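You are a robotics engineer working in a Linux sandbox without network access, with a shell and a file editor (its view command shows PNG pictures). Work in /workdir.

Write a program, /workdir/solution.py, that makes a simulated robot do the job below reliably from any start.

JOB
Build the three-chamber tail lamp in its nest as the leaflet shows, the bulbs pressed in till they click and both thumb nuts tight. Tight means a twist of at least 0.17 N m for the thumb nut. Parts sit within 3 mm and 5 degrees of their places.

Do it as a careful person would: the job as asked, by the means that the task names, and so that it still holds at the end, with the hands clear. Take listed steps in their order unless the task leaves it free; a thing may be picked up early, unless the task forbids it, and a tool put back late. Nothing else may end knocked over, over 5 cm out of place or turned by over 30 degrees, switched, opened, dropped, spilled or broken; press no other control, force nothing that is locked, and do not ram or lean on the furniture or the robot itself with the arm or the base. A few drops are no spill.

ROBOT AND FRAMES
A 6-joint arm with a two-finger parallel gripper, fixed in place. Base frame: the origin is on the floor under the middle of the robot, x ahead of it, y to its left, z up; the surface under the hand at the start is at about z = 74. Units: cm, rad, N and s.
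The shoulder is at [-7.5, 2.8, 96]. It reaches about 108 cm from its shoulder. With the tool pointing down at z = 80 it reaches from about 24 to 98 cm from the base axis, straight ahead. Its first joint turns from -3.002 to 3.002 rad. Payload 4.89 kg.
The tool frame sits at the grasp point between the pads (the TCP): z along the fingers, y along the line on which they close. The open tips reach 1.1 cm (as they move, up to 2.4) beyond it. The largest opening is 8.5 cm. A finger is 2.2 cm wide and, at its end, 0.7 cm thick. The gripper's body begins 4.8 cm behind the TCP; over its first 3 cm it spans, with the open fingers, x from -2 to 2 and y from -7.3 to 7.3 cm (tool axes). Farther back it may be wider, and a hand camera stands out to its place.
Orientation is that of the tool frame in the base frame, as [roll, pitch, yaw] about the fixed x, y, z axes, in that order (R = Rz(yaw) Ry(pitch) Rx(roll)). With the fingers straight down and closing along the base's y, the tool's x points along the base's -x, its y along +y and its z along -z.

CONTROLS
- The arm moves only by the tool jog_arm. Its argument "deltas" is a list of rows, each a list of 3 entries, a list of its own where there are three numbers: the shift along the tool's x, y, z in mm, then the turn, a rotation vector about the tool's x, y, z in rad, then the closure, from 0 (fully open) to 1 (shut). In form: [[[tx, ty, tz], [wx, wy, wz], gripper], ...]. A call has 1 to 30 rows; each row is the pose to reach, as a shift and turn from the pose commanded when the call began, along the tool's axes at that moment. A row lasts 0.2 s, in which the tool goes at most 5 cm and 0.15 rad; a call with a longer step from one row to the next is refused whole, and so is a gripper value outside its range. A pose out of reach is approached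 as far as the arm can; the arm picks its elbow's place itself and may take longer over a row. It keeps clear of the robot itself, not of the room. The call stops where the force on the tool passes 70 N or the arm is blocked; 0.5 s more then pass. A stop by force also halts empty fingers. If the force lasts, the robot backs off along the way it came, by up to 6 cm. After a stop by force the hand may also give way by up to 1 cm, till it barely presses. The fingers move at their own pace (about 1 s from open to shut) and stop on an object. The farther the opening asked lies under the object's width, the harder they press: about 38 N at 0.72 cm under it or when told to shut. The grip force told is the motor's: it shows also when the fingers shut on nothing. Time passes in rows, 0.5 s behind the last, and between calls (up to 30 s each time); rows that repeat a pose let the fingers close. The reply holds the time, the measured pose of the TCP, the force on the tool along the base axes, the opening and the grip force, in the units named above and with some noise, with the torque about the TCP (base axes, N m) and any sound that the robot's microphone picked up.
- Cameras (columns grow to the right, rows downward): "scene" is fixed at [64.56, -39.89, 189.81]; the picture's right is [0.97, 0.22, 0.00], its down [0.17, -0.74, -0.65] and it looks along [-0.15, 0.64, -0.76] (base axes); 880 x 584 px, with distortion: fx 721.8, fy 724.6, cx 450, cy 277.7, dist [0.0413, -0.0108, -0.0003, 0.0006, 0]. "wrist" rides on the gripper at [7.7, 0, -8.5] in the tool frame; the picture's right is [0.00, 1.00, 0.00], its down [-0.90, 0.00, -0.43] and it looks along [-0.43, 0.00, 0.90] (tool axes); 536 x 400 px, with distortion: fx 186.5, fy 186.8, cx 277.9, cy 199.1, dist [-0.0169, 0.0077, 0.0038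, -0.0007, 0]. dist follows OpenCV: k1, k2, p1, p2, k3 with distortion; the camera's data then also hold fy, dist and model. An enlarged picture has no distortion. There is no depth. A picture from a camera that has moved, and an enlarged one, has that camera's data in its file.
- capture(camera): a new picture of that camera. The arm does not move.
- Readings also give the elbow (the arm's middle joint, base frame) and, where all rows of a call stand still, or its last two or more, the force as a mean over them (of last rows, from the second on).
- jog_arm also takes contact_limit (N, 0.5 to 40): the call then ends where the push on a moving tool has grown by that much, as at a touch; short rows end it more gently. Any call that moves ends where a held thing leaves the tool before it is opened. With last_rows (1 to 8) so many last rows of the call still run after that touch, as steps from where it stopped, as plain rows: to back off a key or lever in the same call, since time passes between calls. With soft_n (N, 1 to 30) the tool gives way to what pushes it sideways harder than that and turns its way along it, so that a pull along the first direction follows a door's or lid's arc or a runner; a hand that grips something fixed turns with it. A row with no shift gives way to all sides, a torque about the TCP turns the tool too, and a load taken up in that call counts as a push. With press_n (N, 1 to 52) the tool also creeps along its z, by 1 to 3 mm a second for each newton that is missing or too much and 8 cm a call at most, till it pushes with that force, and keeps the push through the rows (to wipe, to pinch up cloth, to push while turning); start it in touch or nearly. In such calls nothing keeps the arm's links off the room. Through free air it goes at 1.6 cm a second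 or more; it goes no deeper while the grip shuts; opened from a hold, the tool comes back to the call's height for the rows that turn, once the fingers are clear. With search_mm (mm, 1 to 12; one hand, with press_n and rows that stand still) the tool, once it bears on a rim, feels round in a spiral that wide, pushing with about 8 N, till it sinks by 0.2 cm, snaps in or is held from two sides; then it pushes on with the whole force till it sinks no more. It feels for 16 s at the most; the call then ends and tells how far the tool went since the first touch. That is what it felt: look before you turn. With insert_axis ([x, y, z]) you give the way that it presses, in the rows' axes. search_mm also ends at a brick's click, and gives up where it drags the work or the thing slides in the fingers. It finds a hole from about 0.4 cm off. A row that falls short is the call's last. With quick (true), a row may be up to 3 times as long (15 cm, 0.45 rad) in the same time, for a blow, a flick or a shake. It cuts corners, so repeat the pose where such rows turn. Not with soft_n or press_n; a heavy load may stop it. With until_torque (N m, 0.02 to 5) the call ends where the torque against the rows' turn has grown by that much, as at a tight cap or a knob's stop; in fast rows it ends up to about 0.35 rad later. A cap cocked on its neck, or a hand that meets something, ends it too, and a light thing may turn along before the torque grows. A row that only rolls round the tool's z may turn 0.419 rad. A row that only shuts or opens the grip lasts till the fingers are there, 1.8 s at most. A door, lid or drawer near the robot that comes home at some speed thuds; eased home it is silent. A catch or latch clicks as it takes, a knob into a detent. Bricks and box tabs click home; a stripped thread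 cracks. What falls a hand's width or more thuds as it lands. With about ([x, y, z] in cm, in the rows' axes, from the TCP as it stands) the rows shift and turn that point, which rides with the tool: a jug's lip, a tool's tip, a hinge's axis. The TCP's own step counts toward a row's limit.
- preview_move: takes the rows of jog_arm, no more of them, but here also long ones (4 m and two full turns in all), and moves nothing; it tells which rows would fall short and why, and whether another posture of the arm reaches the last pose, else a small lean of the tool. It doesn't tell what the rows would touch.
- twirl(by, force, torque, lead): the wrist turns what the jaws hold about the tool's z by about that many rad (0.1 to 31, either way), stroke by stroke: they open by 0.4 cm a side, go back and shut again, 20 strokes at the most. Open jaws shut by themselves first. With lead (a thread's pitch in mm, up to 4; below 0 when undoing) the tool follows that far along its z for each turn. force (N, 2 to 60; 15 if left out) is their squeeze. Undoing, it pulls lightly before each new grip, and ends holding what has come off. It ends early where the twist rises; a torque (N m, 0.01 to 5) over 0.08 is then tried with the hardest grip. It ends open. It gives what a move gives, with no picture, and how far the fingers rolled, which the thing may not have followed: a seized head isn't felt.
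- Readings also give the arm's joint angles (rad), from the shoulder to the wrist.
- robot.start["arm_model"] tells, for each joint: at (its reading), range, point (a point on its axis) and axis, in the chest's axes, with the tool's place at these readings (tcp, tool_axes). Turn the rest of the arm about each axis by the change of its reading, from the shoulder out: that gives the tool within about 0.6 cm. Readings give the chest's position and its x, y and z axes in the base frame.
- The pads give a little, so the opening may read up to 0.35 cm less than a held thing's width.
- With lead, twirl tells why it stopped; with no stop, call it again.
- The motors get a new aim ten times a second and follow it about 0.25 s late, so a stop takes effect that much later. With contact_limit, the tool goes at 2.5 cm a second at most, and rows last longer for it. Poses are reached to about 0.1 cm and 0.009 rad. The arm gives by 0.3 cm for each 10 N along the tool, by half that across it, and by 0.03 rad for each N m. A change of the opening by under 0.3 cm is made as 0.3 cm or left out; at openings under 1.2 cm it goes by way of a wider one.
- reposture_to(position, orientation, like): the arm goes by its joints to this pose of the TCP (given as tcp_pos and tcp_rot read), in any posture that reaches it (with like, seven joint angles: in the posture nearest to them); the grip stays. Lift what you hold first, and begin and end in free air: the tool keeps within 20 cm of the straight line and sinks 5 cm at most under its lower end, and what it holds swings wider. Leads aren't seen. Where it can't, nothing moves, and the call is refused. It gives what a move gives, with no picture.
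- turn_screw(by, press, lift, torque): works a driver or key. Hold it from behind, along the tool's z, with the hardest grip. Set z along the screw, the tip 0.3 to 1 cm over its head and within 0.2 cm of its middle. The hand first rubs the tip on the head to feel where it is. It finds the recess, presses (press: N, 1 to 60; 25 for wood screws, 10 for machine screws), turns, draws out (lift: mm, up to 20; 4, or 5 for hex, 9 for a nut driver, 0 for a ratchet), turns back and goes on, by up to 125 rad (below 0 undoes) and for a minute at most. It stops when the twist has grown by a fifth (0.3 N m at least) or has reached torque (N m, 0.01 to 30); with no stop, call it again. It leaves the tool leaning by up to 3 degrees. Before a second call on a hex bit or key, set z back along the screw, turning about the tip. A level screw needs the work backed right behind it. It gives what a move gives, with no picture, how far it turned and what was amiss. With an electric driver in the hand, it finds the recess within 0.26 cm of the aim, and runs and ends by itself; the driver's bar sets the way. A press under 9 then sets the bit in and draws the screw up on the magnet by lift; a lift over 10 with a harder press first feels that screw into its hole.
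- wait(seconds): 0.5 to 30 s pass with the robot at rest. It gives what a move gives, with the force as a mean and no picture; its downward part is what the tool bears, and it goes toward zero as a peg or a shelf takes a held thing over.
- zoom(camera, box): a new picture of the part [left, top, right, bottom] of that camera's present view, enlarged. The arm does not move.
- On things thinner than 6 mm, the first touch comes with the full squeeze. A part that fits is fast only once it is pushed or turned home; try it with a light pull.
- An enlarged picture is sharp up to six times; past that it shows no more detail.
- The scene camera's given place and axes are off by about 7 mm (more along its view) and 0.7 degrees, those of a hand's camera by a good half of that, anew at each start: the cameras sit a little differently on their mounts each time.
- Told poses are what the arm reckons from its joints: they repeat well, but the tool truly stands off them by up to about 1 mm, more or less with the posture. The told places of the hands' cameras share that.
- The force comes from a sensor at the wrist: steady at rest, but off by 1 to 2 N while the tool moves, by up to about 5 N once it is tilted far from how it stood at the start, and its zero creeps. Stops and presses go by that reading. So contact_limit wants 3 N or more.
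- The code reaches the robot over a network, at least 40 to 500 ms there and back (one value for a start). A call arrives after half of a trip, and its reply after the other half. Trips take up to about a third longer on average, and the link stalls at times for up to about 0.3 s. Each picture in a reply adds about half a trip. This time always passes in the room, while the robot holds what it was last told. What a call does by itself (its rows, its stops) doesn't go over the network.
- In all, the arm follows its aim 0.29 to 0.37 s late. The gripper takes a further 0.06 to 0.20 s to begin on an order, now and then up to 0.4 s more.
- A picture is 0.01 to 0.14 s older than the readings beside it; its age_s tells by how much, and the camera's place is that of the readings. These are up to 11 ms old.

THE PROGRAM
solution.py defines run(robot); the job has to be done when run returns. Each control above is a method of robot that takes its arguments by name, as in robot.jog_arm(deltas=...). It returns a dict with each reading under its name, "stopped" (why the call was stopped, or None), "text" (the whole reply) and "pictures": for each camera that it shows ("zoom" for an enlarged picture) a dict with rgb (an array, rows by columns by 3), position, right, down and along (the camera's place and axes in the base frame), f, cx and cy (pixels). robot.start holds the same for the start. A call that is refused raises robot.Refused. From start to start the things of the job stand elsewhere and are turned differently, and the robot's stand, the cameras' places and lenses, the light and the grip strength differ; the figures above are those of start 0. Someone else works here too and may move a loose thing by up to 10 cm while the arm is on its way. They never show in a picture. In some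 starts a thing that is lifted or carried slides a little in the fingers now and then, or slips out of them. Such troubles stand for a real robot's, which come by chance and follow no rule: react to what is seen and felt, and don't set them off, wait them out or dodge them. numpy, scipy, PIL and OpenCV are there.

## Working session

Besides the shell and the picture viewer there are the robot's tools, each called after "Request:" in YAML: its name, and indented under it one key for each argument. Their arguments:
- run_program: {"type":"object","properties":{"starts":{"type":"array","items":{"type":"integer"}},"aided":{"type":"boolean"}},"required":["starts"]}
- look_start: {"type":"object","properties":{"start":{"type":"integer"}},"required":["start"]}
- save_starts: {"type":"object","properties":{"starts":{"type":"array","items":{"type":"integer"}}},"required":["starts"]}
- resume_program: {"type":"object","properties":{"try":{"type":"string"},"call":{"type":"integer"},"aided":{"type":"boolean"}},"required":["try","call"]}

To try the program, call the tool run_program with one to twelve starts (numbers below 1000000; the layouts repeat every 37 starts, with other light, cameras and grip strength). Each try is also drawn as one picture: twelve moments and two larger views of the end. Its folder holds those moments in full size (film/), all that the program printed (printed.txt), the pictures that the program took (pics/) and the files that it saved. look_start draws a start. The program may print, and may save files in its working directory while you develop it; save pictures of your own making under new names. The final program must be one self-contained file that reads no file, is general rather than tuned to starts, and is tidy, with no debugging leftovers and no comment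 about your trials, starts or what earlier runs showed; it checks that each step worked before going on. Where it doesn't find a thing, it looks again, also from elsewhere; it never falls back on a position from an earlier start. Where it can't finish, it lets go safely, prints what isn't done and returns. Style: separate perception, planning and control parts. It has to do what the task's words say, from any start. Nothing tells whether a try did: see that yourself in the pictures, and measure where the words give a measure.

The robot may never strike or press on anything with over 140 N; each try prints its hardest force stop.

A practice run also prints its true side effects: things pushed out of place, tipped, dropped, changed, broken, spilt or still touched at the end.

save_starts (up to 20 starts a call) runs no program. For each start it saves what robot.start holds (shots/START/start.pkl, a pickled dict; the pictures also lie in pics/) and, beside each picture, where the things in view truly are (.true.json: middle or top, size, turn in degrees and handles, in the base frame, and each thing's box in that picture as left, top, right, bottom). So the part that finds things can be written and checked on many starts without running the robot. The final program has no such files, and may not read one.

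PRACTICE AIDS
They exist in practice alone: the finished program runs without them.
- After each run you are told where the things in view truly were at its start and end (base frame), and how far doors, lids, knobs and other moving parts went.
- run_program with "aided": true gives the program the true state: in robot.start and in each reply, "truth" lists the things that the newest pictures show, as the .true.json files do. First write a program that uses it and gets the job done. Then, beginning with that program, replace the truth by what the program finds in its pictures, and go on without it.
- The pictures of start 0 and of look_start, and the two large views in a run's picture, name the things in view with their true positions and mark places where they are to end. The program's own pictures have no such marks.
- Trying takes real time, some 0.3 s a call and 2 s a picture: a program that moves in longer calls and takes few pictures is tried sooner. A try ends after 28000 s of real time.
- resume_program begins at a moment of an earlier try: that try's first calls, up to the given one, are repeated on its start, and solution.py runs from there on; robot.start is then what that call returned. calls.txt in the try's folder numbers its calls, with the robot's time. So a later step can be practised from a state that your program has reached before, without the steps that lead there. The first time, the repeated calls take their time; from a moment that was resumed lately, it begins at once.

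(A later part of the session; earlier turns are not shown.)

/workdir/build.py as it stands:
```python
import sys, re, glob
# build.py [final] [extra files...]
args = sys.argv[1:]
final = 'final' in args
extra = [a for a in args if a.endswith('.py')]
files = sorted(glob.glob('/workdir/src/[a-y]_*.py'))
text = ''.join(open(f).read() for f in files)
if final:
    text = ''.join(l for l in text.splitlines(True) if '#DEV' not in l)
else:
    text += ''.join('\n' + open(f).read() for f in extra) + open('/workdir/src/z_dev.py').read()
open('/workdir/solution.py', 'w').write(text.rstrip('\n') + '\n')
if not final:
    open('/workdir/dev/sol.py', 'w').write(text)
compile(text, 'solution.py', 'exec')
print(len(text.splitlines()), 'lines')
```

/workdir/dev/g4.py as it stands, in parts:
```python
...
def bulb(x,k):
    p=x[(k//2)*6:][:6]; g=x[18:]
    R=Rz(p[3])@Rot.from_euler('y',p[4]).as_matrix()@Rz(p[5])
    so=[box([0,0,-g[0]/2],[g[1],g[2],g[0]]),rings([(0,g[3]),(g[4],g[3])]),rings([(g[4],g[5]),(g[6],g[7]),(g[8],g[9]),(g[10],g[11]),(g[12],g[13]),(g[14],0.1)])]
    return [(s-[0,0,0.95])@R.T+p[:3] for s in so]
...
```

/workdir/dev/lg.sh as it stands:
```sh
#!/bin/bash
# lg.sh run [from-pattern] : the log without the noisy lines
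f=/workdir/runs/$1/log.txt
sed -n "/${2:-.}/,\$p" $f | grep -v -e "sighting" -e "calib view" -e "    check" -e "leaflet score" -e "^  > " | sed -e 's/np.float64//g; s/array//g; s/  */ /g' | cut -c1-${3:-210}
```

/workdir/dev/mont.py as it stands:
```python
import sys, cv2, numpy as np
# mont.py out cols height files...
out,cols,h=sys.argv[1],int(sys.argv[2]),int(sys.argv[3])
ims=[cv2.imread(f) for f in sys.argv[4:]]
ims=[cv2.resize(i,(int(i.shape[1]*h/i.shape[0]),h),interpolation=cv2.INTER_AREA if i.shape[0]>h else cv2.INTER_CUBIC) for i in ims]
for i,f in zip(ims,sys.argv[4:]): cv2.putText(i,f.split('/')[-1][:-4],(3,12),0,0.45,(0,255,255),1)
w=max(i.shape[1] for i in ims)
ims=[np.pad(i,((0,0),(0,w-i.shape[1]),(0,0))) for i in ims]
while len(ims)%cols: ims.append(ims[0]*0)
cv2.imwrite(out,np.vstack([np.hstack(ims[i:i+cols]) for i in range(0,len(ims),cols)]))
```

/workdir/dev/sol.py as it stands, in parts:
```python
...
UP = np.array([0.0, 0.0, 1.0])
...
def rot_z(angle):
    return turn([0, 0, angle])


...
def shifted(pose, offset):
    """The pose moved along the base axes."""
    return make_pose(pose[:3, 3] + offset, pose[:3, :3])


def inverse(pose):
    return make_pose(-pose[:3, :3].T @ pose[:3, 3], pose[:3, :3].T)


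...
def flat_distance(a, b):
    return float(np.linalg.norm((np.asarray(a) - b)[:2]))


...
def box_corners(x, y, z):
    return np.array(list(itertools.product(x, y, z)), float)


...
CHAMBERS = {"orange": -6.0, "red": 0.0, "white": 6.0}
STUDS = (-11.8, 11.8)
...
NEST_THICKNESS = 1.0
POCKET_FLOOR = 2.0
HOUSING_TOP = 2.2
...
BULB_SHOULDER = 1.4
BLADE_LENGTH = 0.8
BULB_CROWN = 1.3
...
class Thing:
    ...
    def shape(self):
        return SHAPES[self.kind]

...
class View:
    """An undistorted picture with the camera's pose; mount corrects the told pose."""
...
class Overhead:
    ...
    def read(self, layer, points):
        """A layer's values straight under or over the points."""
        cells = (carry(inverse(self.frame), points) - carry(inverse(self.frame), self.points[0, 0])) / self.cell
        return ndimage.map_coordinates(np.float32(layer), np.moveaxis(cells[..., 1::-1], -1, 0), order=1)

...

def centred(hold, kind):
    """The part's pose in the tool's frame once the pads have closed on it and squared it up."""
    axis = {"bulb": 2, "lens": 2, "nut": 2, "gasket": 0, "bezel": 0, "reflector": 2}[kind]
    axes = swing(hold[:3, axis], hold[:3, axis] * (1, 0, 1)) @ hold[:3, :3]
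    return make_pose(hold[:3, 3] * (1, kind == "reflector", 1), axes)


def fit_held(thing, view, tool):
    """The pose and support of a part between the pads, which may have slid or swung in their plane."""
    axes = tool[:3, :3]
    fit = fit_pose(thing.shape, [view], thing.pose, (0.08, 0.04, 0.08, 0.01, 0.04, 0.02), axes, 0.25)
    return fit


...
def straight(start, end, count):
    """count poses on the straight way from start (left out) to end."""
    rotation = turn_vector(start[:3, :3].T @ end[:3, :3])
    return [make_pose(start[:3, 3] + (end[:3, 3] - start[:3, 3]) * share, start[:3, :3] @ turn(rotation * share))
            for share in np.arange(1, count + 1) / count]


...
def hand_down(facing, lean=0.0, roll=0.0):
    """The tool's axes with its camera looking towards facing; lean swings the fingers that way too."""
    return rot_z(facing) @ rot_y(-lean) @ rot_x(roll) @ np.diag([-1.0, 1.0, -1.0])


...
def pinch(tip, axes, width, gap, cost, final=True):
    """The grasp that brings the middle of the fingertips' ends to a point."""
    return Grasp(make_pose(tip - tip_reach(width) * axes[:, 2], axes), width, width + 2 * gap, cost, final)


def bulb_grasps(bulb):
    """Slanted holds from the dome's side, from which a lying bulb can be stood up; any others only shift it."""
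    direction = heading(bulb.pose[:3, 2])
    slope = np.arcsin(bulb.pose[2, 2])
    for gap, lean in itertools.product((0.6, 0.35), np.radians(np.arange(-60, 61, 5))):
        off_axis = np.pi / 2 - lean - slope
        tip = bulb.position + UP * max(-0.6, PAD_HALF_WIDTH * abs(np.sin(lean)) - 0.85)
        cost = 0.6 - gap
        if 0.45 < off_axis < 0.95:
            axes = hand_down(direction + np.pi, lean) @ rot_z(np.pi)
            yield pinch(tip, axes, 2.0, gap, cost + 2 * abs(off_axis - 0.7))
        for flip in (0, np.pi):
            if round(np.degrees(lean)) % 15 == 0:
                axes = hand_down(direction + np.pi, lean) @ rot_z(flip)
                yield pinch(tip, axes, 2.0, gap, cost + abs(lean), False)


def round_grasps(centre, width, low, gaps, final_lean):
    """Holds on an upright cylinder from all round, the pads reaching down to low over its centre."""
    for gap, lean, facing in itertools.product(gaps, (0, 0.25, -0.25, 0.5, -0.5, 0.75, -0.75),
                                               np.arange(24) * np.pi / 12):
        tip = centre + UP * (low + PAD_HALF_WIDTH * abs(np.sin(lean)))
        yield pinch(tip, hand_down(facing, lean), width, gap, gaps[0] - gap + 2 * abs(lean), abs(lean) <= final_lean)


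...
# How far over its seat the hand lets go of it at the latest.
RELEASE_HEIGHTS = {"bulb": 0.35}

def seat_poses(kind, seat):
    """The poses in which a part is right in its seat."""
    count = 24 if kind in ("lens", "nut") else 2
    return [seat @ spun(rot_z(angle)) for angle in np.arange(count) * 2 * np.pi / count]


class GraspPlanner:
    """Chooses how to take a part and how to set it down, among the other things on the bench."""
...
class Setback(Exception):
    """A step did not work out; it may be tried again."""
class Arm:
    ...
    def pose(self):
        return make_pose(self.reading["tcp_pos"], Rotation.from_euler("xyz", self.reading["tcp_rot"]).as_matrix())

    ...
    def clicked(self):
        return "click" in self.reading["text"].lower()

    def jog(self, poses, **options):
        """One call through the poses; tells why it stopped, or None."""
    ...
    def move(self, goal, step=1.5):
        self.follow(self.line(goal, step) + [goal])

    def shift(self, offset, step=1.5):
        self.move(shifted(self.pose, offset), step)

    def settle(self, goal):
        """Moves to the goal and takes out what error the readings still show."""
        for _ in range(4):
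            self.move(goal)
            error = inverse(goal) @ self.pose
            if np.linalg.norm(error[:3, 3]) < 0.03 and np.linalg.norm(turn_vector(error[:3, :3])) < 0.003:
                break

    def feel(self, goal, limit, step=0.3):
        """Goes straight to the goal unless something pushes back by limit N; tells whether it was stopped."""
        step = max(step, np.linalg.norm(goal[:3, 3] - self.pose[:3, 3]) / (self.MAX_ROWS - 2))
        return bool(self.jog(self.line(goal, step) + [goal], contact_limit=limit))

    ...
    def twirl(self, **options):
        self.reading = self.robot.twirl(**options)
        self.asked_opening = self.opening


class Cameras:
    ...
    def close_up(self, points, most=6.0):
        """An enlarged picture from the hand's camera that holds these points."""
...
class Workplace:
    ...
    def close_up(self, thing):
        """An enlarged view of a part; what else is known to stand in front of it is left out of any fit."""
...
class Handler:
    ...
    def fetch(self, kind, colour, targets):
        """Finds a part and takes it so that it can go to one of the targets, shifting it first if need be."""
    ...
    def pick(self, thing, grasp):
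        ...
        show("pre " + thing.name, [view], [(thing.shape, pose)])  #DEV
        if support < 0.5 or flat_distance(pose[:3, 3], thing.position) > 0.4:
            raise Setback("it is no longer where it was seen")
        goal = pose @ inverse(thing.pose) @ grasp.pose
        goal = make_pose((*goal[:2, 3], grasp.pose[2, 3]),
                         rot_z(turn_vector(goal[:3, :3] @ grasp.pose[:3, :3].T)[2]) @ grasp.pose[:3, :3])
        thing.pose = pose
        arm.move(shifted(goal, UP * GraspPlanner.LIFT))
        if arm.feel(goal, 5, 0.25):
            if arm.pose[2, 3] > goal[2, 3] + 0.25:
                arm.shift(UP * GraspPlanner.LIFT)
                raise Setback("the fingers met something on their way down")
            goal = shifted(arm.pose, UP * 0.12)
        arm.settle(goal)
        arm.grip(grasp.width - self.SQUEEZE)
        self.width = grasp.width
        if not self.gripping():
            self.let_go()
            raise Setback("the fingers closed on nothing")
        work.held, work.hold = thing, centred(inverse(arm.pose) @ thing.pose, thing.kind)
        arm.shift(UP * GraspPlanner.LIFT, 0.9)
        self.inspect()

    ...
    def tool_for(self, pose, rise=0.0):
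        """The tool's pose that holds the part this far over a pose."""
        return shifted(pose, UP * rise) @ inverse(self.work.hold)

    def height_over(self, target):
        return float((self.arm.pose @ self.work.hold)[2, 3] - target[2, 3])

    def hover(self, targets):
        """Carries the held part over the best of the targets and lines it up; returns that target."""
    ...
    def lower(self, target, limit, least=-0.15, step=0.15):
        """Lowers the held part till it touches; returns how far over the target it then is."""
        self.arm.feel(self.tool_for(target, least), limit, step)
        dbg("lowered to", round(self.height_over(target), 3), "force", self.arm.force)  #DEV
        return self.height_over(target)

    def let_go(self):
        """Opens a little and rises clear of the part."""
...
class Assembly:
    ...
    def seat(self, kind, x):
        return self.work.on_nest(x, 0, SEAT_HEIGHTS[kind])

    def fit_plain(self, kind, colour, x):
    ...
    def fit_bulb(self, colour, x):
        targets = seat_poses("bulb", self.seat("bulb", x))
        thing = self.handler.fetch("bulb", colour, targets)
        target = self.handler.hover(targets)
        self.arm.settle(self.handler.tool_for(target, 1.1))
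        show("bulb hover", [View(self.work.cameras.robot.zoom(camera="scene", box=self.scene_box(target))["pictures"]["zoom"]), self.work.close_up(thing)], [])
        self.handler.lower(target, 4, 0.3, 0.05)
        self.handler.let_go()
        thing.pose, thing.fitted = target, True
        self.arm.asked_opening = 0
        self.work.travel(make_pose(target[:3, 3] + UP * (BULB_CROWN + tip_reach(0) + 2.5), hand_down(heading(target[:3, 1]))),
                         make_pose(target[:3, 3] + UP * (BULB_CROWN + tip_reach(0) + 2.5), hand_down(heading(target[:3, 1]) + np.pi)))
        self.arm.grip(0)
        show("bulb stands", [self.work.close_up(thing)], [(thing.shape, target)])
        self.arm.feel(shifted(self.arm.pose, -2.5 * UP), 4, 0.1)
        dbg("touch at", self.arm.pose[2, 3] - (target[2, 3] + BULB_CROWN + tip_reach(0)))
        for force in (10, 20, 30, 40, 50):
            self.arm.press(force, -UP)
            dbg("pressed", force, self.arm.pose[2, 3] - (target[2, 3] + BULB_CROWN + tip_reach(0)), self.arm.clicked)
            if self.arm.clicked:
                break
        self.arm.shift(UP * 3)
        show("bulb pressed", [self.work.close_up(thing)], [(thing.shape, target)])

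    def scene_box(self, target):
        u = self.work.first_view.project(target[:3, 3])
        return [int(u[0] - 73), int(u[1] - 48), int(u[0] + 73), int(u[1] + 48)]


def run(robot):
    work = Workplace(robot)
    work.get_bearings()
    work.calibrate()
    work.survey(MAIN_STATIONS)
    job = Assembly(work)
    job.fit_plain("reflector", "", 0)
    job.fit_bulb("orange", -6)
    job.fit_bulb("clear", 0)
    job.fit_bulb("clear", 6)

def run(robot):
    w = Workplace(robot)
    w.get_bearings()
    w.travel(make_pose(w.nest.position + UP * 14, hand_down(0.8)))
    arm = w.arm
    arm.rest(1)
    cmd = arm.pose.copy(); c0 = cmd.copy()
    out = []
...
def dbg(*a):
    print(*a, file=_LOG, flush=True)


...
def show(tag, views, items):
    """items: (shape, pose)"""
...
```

View /workdir/dev/v.png

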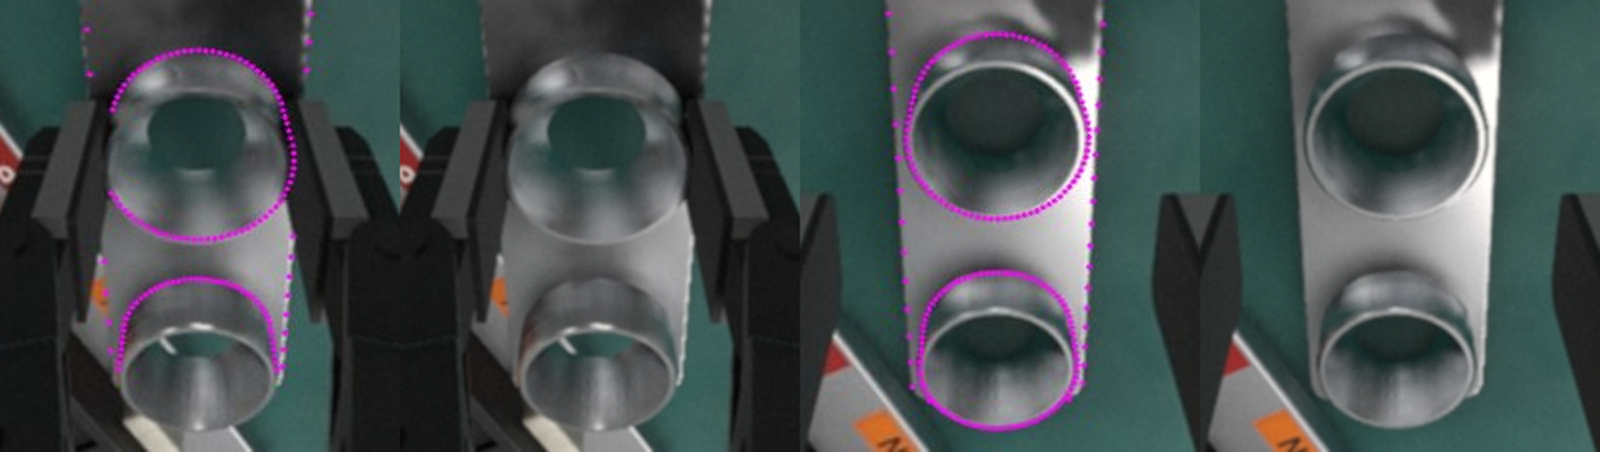

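```bash
cd /workdir; python3 - <<'E'
def sub(p,*pairs):
    s=open(p).read()
    for a,b in zip(pairs[::2],pairs[1::2]):
        assert a in s,(p,a)
        s=s.replace(a,b)
    open(p,'w').write(s)
open('dev/ed.py','w').write('''def sub(p,*pairs):
    p='/workdir/src/'+p+'.py'; s=open(p).read()
    for a,b in zip(pairs[::2],pairs[1::2]):
        assert a in s,(p,a)
        s=s.replace(a,b)
    open(p,'w').write(s)
def cut(p,start,end,new):
    p='/workdir/src/'+p+'.py'; s=open(p).read()
    a=s.index(start); b=s.index(end,a+1) if end else len(s)
    open(p,'w').write(s[:a]+new+s[b:])
''')
import sys; sys.path.insert(0,'dev')
from ed import sub,cut
sub('a_base',"POCKET_FLOOR = 2.0","POCKET_FLOOR = 1.9")
cut('e_ctl','    def settle','    def feel','''    def settle(self, goal):
        """Moves to the goal; the joints stick and slip, so a miss to the side is worth another try or two."""
        self.move(goal)
        for _ in range(3):
            if flat_distance(self.pose[:3, 3], goal[:3, 3]) < 0.05:
                break
            self.jog(straight(self.pose, goal, 3)[1:2] * 2)

''')
cut('d_plan2','        for flip in (0, np.pi):\n            if round','def round_grasps','''        for flip in (0, np.pi) if round(np.degrees(lean)) % 15 == 0 else ():
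            yield pinch(tip, hand_down(direction + np.pi, lean) @ rot_z(flip), 2.0, gap, cost + abs(lean), False)
            length = BULB_CROWN + BULB_SHOULDER + BLADE_LENGTH
            middle = tip + (BULB_CROWN - length / 2) * bulb.pose[:3, 2]
            axes = hand_down(direction + np.pi / 2, lean) @ rot_z(flip)
            yield pinch(middle, axes, length, gap, cost + abs(lean) + 1, False)


''')
cut('c_find','def centred','def fit_held','')
sub('g_handle','''        work.held, work.hold = thing, centred(inverse(arm.pose) @ thing.pose, thing.kind)
''','''        work.held, work.hold = thing, inverse(goal) @ thing.pose
        work.hold[(0, 2), 3] = (inverse(arm.pose) @ thing.pose)[(0, 2), 3]
''','''        if arm.feel(goal, 5, 0.25):
            if arm.pose[2, 3] > goal[2, 3] + 0.25:
                arm.shift(UP * GraspPlanner.LIFT)
                raise Setback("the fingers met something on their way down")
            goal = shifted(arm.pose, UP * 0.12)
        arm.settle(goal)
''','''        if arm.feel(goal, 5, 0.25):
            if arm.pose[2, 3] > goal[2, 3] + 0.25:
                arm.shift(UP * GraspPlanner.LIFT)
                raise Setback("the fingers met something on their way down")
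            arm.shift(UP * 0.15)
''')
E
python3 build.py
```

```text
1806 lines
```

Request:
run_program:
  starts: [4]
  aided: true

```text
start 4: the program ran to its end; ended at 372 s after 179 calls; force stops 0; side effects: none; picture: runs/009_start4/film.png
truly, at the start (base frame, cm): triple reflector middle [45.8, 50.3, 74.8], turned 108.0 degrees; lamp gasket middle [27.1, 78.0, 75.6], turned 34.0 degrees; lamp bezel middle [70.0, 44.4, 75.8], turned 47.0 degrees; orange lens middle [62.0, 67.7, 75.8], turned 113.0 degrees; red lens middle [69.4, 23.3, 75.8], turned 124.0 degrees; white lens middle [76.4, 33.3, 75.8], turned -4.0 degrees; orange wedge bulb middle [43.5, 93.6, 75.0], turned 64.0 degrees; clear wedge bulb middle [34.2, 65.3, 75.0], turned 17.0 degrees; clear wedge bulb middle [37.2, 74.1, 75.0], turned 112.0 degrees; thumb nut middle [86.2, 46.0, 74.8], turned 64.0 degrees; thumb nut middle [82.7, 39.8, 74.8], turned -77.0 degrees; yellow parts rest middle [27.1, 78.0, 74.7], turned -56.0 degrees; lamp housing middle [52.3, 59.4, 77.5], turned -45.0 degrees; bulb rack middle [25.1, 90.9, 75.0], turned -45.0 degrees
truly, at the end (base frame, cm): triple reflector middle [52.4, 59.4, 77.7], turned -45.0 degrees; lamp gasket middle [27.1, 78.0, 75.6], turned 34.0 degrees; lamp bezel middle [70.0, 44.4, 75.8], turned 47.0 degrees; orange lens middle [62.0, 67.7, 75.8], turned 113.0 degrees; red lens middle [69.4, 23.3, 75.8], turned 124.0 degrees; white lens middle [76.4, 33.3, 75.8], turned -4.0 degrees; orange wedge bulb middle [48.1, 63.7, 78.7], turned -45.0 degrees; clear wedge bulb middle [56.6, 55.2, 78.7], turned 135.0 degrees; clear wedge bulb middle [52.4, 59.4, 78.7], turned -45.0 degrees; thumb nut middle [86.2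, 46.0, 74.8], turned 64.0 degrees; thumb nut middle [82.7, 39.8, 74.8], turned -77.0 degrees; lamp housing middle [52.4, 59.4, 77.5], turned -45.0 degrees; blue parts rest middle [70.0, 44.4, 74.7], turned -43.0 degrees; leaflet middle [79.8, 71.0, 87.3], turned -46.0 degrees
```

```bash
cd /workdir; dev/lg.sh 009_start4 "located orange" 170 | grep -v "jog_a[0-9]* \[" | sed 's/mean force.*//' | head -75; python3 dev/mont.py dev/v.png 4 260 $(ls runs/009_start4/ov*.jpg | sed -n '7,17p')
```

```text
located orange bulb [43.148 93.828 75.079] z[-0.797 0.596 -0.101] h-112.11 0.93
pick orange bulb [42.82 92.641 76.812] z[ 0.299 0.4 -0.866] h-126.78 open 4.7 final False cost 1.5235987755982987
pre-grasp [43.142 93.8 75.077] z[-0.784 0.612 -0.104] h-112.74 0.92 moved [-0.006 -0.027 -0.003]
 #60 t115.6 jog_a20 {'contact_limit': 5} [42.75, 92.64, 76.76] F [-0.6, 0.4, 0.4] T [-0.11, -0.04, -0.04] w 4.71 0.0
in hand orange bulb 0.75 shift [ 0.032 -0.119 0.006] turn [ 0.008 -0.027 0.024]
park [29.171 58.127 75.018] z[-0.769 0.637 -0.05 ] h-121.62
in hand orange bulb 0.68 shift [-0.069 0.063 0.106] turn [0.009 0.014 0.021]
 #68 t134.4 jog_a20 {'contact_limit': 4} [28.83, 56.83, 76.78] F [0.2, -0.7, 3.4] T [-0.08, -0.02, -0.01] w 3.52 20.9
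lowered to 0.036 force [ 0.2 -0.7 3.4]
 refresh: new [] 6 clutter
located orange bulb [29.178 58.205 75.008] z[-0.83 0.554 -0.067] h-114.86 0.86
pick orange bulb [27.535 59.302 76.443] z[ 0.681 -0.455 -0.574] h-33.73 open 3.2 final True cost 0.04482109387875699
pre-grasp [29.19 58.23 74.99] z[-0.83 0.554 -0.062] h-115.38 0.87 moved [ 0.012 0.024 -0.018]
 #80 t159.6 jog_a20 {'contact_limit': 5} [27.55, 59.39, 76.41] F [-0.3, -2.2, 1.0] T [0.22, 0.11, 0.26] w 3.24 0.1
in hand orange bulb 0.84 shift [-0.023 -0.067 0.067] turn [-0.005 0.013 -0.03 ]
in hand orange bulb 0.86 shift [-0.103 -0.009 -0.005] turn [-0.014 -0.028 0.002]
 #95 t186.7 jog_a18 {'contact_limit': 4} [48.63, 62.21, 81.43] F [-0.3, 1.5, -0.7] T [-0.16, -0.06, 0.02] w 1.89 20.2
lowered to 0.286 force [-0.3 1.5 -0.7]
 #101 t202.8 jog_a26 {'contact_limit': 4} [48.22, 63.72, 82.96] F [0.1, -0.5, 2.1] T [0.09, 0.01, 0.02] w 0.0 25.9
touch at 0.01802568473124211
 #102 t205.4 jog_a8 {'press_n': 10} [48.21, 63.74, 82.94] F [0.3, -1.0, 8.6] T [0.11, -0.02, 0.01] w 0.0 25.5 
pressed 10 -0.0019743152687539123 False
 #103 t207.9 jog_a8 {'press_n': 20} [48.21, 63.78, 82.92] F [-0.8, -1.2, 19.4] T [0.02, 0.07, 0.03] w 0.0 26.3 
pressed 20 -0.021974315268749933 False
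 #104 t210.5 jog_a8 {'press_n': 30} [48.17, 63.77, 82.82] F [-2.6, -4.6, 29.6] T [0.01, 0.12, 0.04] w 0.0 26.3 
pressed 30 -0.12197431526875846 False
 #105 t213.1 jog_a8 {'press_n': 40} [48.17, 63.77, 82.81] F [-4.0, -6.6, 39.9] T [-0.05, 0.21, 0.05] w 0.0 25.7 
pressed 40 -0.13197431526874936 False
 #106 t215.7 jog_a8 {'press_n': 50} [48.17, 63.78, 82.8] F [-7.4, -6.9, 51.1] T [-0.05, 0.24, 0.02] w 0.0 26.4 
pressed 50 -0.14197431526875448 False
 refresh: new [] 5 clutter
located clear bulb [36.804 74.014 74.998] z[-0.973 -0.222 -0.063] h-68.89 0.83
pick clear bulb [35.002 73.602 76.541] z[ 0.747 0.171 -0.643] h12.88 open 3.2 final True cost 0.12172357294545266
pre-grasp [36.815 74.048 75.003] z[-0.973 -0.221 -0.062] h-69.01 0.86 moved [0.011 0.033 0.006]
 #118 t239.9 jog_a20 {'contact_limit': 5} [35.02, 73.62, 76.56] F [-0.9, -0.4, 1.4] T [-0.06, 0.09, 0.02] w 3.2 0.1
in hand clear bulb 0.88 shift [-0.017 -0.039 -0.017] turn [0. 0.003 0.021]
in hand clear bulb 0.84 shift [-0.103 -0.005 -0.024] turn [ 0.007 -0.001 0.009]
 #129 t261.2 jog_a16 {'contact_limit': 4} [52.99, 57.8, 81.22] F [-0.3, 1.8, -1.5] T [-0.09, 0.0, 0.04] w 1.91 20.9
lowered to 0.365 force [-0.3 1.8 -1.5]
 #135 t277.4 jog_a26 {'contact_limit': 4} [52.37, 59.46, 82.97] F [-0.1, -0.6, 1.5] T [0.08, -0.06, 0.01] w 0.0 28.4
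touch at 0.027965901541392668
 #136 t280.0 jog_a8 {'press_n': 10} [52.39, 59.49, 82.95] F [-0.2, -0.8, 9.2] T [0.0, -0.05, 0.0] w 0.0 25.7 
pressed 10 0.007965901541396647 False
 #137 t282.5 jog_a8 {'press_n': 20} [52.44, 59.53, 82.82] F [-2.6, -3.1, 20.3] T [0.01, -0.1, 0.0] w 0.0 25.9 
pressed 20 -0.12203409845861302 False
 #138 t285.1 jog_a8 {'press_n': 30} [52.44, 59.54, 82.81] F [-4.7, -5.1, 29.8] T [0.01, -0.07, -0.01] w 0.0 25.9 
pressed 30 -0.13203409845860392 False
 #139 t287.6 jog_a8 {'press_n': 40} [52.44, 59.54, 82.8] F [-6.8, -6.7, 39.7] T [-0.1, -0.04, 0.0] w 0.0 25.8 
pressed 40 -0.14203409845860904 False
 #140 t290.2 jog_a8 {'press_n': 50} [52.44, 59.55, 82.8] F [-8.4, -8.8, 49.6] T [-0.13, 0.06, 0.0] w 0.0 26.2 
pressed 50 -0.14203409845860904 False
 refresh: new [] 6 clutter
located clear bulb [34.157 65.778 74.989] z[-0.142 0.988 -0.066] h-156.89 0.71
pick clear bulb [33.937 67.313 76.694] z[ 0.091 -0.636 -0.766] h-81.85 open 3.2 final True cost 0.47782680768894736
pre-grasp [34.202 65.772 74.993] z[-0.139 0.988 -0.064] h-157.20 0.78 moved [ 0.045 -0.006 0.004]
 #152 t313.9 jog_a19 {'contact_limit': 5} [33.96, 67.33, 76.73] F [1.8, -3.4, 0.5] T [0.42, 0.2, -0.08] w 3.2 0.1
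in hand clear bulb 0.76 shift [-0.002 -0.048 0.054] turn [-0.006 -0.025 0.012]
in hand clear bulb 0.67 shift [-0.016 0.077 -0.011] turn [-0.001 -0.001 -0.001]
 #166 t339.5 jog_a18 {'contact_limit': 4} [55.65, 56.78, 81.4] F [1.6, -3.4, 1.4] T [0.36, 0.18, 0.1] w 1.91 20.8 stopped in row 14: the force on the tool changed by as m
lowered to 0.659 force [ 1.6 -3.4 1.4]
 #172 t356.8 jog_a26 {'contact_limit': 4} [56.6, 55.23, 82.98] F [0.8, -0.8, 3.1] T [0.11, 0.08, 0.01] w 0.0 26.4
touch at 0.03790611835154323
 #173 t359.3 jog_a8 {'press_n': 10} [56.63, 55.25, 82.96] F [0.5, -1.7, 9.9] T [0.16, 0.12, 0.02] w 0.0 25.3 
pressed 10 0.017906118351532996 False
 #174 t361.9 jog_a8 {'press_n': 20} [56.66, 55.31, 82.9] F [-0.4, -1.8, 19.4] T [0.11, 0.07, 0.02] w 0.0 26.4 
pressed 20 -0.04209388164845507 False
 #175 t364.4 jog_a8 {'press_n': 30} [56.67, 55.31, 82.8] F [-3.9, -4.0, 29.4] T [0.07, 0.0, 0.04] w 0.0 26.0 
pressed 30 -0.1420938816484636 False
 #176 t367.0 jog_a8 {'press_n': 40} [56.68, 55.31, 82.79] F [-6.2, -5.9, 41.2] T [-0.02, 0.1, 0.04] w 0.0 26.0 
pressed 40 -0.1520938816484545 False
 #177 t369.6 jog_a8 {'press_n': 50} [56.67, 55.3, 82.78] F [-6.5, -6.4, 50.6] T [-0.05, 0.07, 0.03] w 0.0 26.1 
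pressed 50 -0.16209388164845961 False
```

View /workdir/dev/v.png

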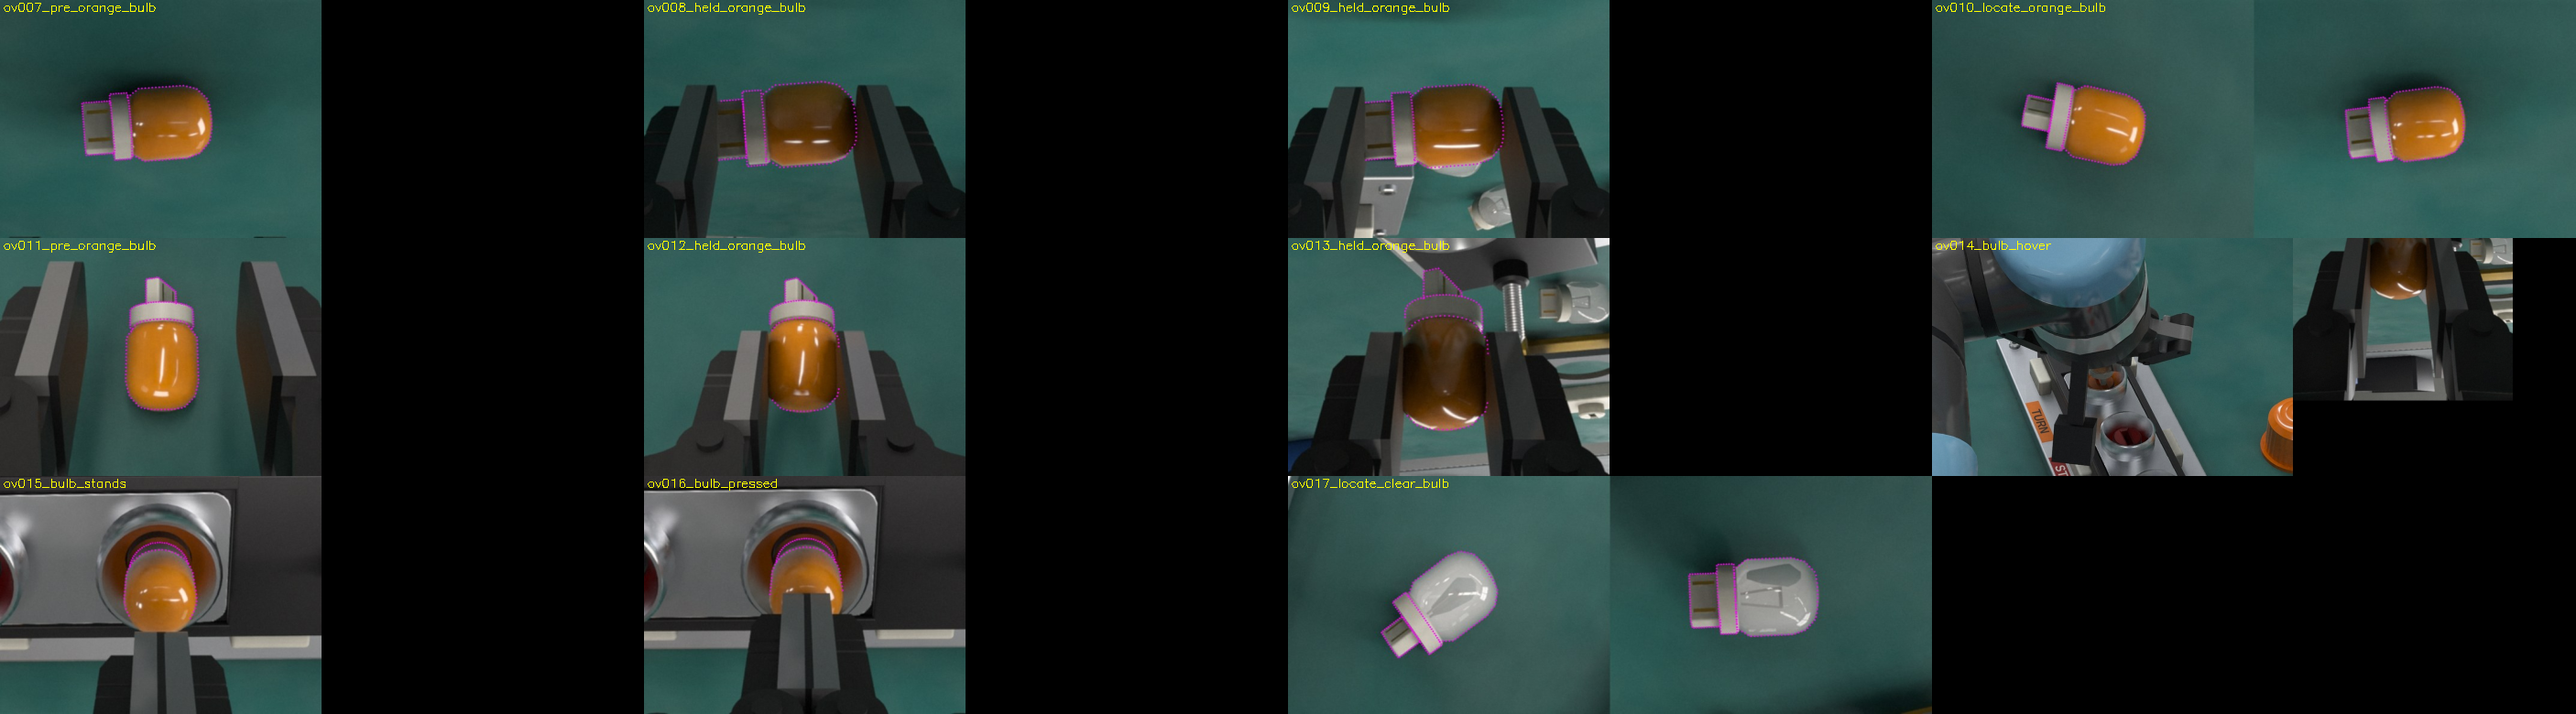

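```bash
cd /workdir; grep -E "^  #(9[3-9]|10[1-7]|13[6-8]|166|167|17[4-5]) " runs/009_start4/log.txt | sed 's/T \[[^]]*\]//' | cut -c1-330; grep -i -c -E "sound|click|heard" runs/009_start4/log.txt; sed -n '100,106p' runs/009_start4/calls.txt | cut -c1-300
```

```text
  #95 t186.7 jog_a18 {'contact_limit': 4} [48.63, 62.21, 81.43] F [-0.3, 1.5, -0.7]  w 1.89 20.2
  #96 t188.7 jog_a3  [48.63, 62.21, 81.43] F [-0.1, 1.8, -0.6]  w 2.76 0.1 mean force: [-0.23, 1.64, -0.82]
  #97 t190.9 jog_a6  [48.6, 62.18, 85.94] F [0.0, 1.3, -1.1]  w 2.76 0.0
  #98 t194.5 jog_a13  [48.19, 63.7, 85.41] F [0.1, -0.4, 0.1]  w 0.0 29.2
  #99 t196.1 jog_a3  [48.2, 63.69, 85.41] F [-0.4, -0.5, 0.1]  w 0.0 28.6 mean force: [-0.32, -0.49, 0.19]
  #101 t202.8 jog_a26 {'contact_limit': 4} [48.22, 63.72, 82.96] F [0.1, -0.5, 2.1]  w 0.0 25.9
  #102 t205.4 jog_a8 {'press_n': 10} [48.21, 63.74, 82.94] F [0.3, -1.0, 8.6]  w 0.0 25.5 mean force: [-0.45, -0.81, 8.85]
  #103 t207.9 jog_a8 {'press_n': 20} [48.21, 63.78, 82.92] F [-0.8, -1.2, 19.4]  w 0.0 26.3 mean force: [-0.98, -1.25, 18.4]
  #104 t210.5 jog_a8 {'press_n': 30} [48.17, 63.77, 82.82] F [-2.6, -4.6, 29.6]  w 0.0 26.3 mean force: [-2.66, -3.72, 28.43] heard: snap
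  #105 t213.1 jog_a8 {'press_n': 40} [48.17, 63.77, 82.81] F [-4.0, -6.6, 39.9]  w 0.0 25.7 mean force: [-4.0, -6.37, 38.82]
  #106 t215.7 jog_a8 {'press_n': 50} [48.17, 63.78, 82.8] F [-7.4, -6.9, 51.1]  w 0.0 26.4 mean force: [-6.62, -6.59, 48.88]
  #107 t217.3 jog_a3  [48.16, 63.76, 83.19] F [0.1, -0.6, -0.2]  w 0.0 29.2
  #136 t280.0 jog_a8 {'press_n': 10} [52.39, 59.49, 82.95] F [-0.2, -0.8, 9.2]  w 0.0 25.7 mean force: [-0.59, -1.15, 8.84]
  #137 t282.5 jog_a8 {'press_n': 20} [52.44, 59.53, 82.82] F [-2.6, -3.1, 20.3]  w 0.0 25.9 mean force: [-2.41, -2.85, 18.27] heard: snap
  #138 t285.1 jog_a8 {'press_n': 30} [52.44, 59.54, 82.81] F [-4.7, -5.1, 29.8]  w 0.0 25.9 mean force: [-4.23, -4.82, 28.8]
  #166 t339.5 jog_a18 {'contact_limit': 4} [55.65, 56.78, 81.4] F [1.6, -3.4, 1.4]  w 1.91 20.8 stopped in row 14: the force on the tool changed by as much as was asked; the commanded pose now lies on the row's line, as far along as the tool got
  #167 t341.5 jog_a3  [55.66, 56.78, 81.4] F [1.2, -3.4, 0.9]  w 2.69 0.1 mean force: [1.08, -3.43, 1.02]
  #174 t361.9 jog_a8 {'press_n': 20} [56.66, 55.31, 82.9] F [-0.4, -1.8, 19.4]  w 0.0 26.4 mean force: [-0.17, -1.82, 18.41]
  #175 t364.4 jog_a8 {'press_n': 30} [56.67, 55.31, 82.8] F [-3.9, -4.0, 29.4]  w 0.0 26.0 mean force: [-3.18, -2.75, 28.36] heard: snap
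3
100 196.5 s zoom
101 202.8 s jog_arm
102 205.4 s jog_arm
103 207.9 s jog_arm
104 210.5 s jog_arm
105 213.1 s jog_arm
106 215.7 s jog_arm
```

```bash
cd /workdir
python3 - <<'E'
import sys; sys.path.insert(0,'dev')
from ed import sub,cut
sub('e_ctl','''        return "click" in self.reading["text"].lower()''','''        return any(sound in self.reading["text"].partition("heard")[2] for sound in ("snap", "click"))''')
sub('h_build','''        show("bulb hover", [View(self.work.cameras.robot.zoom(camera="scene", box=self.scene_box(target))["pictures"]["zoom"]), self.work.close_up(thing)], [])
''','','''    job.fit_bulb("clear", 6)
''','''    job.fit_bulb("clear", 6)
    work.nest.kind = "nest"
    job.fit_plain("gasket", "", 0)
    for colour, x in CHAMBERS.items():
        job.fit_plain("lens", colour, x)
    job.fit_plain("bezel", "", 0)
    for x in STUDS:
        job.fit_nut(x)
''')
cut('h_build','    def scene_box','def run','''    def fit_nut(self, x):
        targets = seat_poses("nut", self.seat("nut", x))
        thing = self.handler.fetch("nut", "", targets)
        target = self.handler.hover(targets)
        self.arm.settle(self.handler.tool_for(target, 1.5))
        self.handler.lower(target, 3, 0.6, 0.05)
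        show("nut on", [self.work.cameras.close_up(target[:3, 3] + box_corners(*[(-3, 3)] * 3))], [(thing.shape, self.arm.pose @ self.work.hold)])
        for _ in range(5):
            self.arm.twirl(by=31, force=15, torque=0.25, lead=1)
            dbg("twirled", self.handler.height_over(target), self.arm.reading["text"][-300:])
            show("nut twirled", [self.work.cameras.close_up(target[:3, 3] + box_corners(*[(-3, 3)] * 3))], [(thing.shape, self.arm.pose @ self.work.hold)])
            if self.handler.height_over(target) < 0.15:
                break
        self.handler.let_go()
        thing.pose, thing.fitted = target, True


''')
sub('d_plan2','''RELEASE_HEIGHTS = {"bulb": 0.35}''','''RELEASE_HEIGHTS = {"bulb": 0.35, "gasket": 0.1}''')
E
python3 build.py; cat > dev/mont.py <<'E'
import sys,cv2,numpy as np,os
# mont.py out cols height files... : flows pictures into rows of width cols*height*4/3
out,cols,h=sys.argv[1],int(sys.argv[2]),int(sys.argv[3])
W=int(cols*h*1.36); rows=[[]]
for f in sys.argv[4:]:
    im=cv2.imread(f); im=cv2.resize(im,(min(W,int(im.shape[1]*h/im.shape[0])),h),interpolation=cv2.INTER_AREA)
    cv2.putText(im,os.path.basename(f)[:-4],(2,12),0,.45,(0,255,255))
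    if sum(i.shape[1] for i in rows[-1])+im.shape[1]>W: rows.append([])
    rows[-1].append(im)
rows=[np.hstack(r) for r in rows]
cv2.imwrite(out,np.vstack([cv2.copyMakeBorder(r,0,0,0,W-r.shape[1],0) for r in rows]))
E
```

```text
1824 lines
```

Request:
run_program:
  starts: [4]
  aided: true

```text
start 4: the program ran to its end; ended at 741 s after 348 calls; force stops 0; side effects: none; picture: runs/010_start4/film.png
truly, at the start (base frame, cm): triple reflector middle [45.8, 50.3, 74.8], turned 108.0 degrees; lamp gasket middle [27.1, 78.0, 75.6], turned 34.0 degrees; lamp bezel middle [70.0, 44.4, 75.8], turned 47.0 degrees; orange lens middle [62.0, 67.7, 75.8], turned 113.0 degrees; red lens middle [69.4, 23.3, 75.8], turned 124.0 degrees; white lens middle [76.4, 33.3, 75.8], turned -4.0 degrees; orange wedge bulb middle [43.5, 93.6, 75.0], turned 64.0 degrees; clear wedge bulb middle [34.2, 65.3, 75.0], turned 17.0 degrees; clear wedge bulb middle [37.2, 74.1, 75.0], turned 112.0 degrees; thumb nut middle [86.2, 46.0, 74.8], turned 64.0 degrees; thumb nut middle [82.7, 39.8, 74.8], turned -77.0 degrees; yellow parts rest middle [27.1, 78.0, 74.7], turned -56.0 degrees; lamp housing middle [52.3, 59.4, 77.5], turned -45.0 degrees; bulb rack middle [25.1, 90.9, 75.0], turned -45.0 degrees
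truly, at the end (base frame, cm):
```

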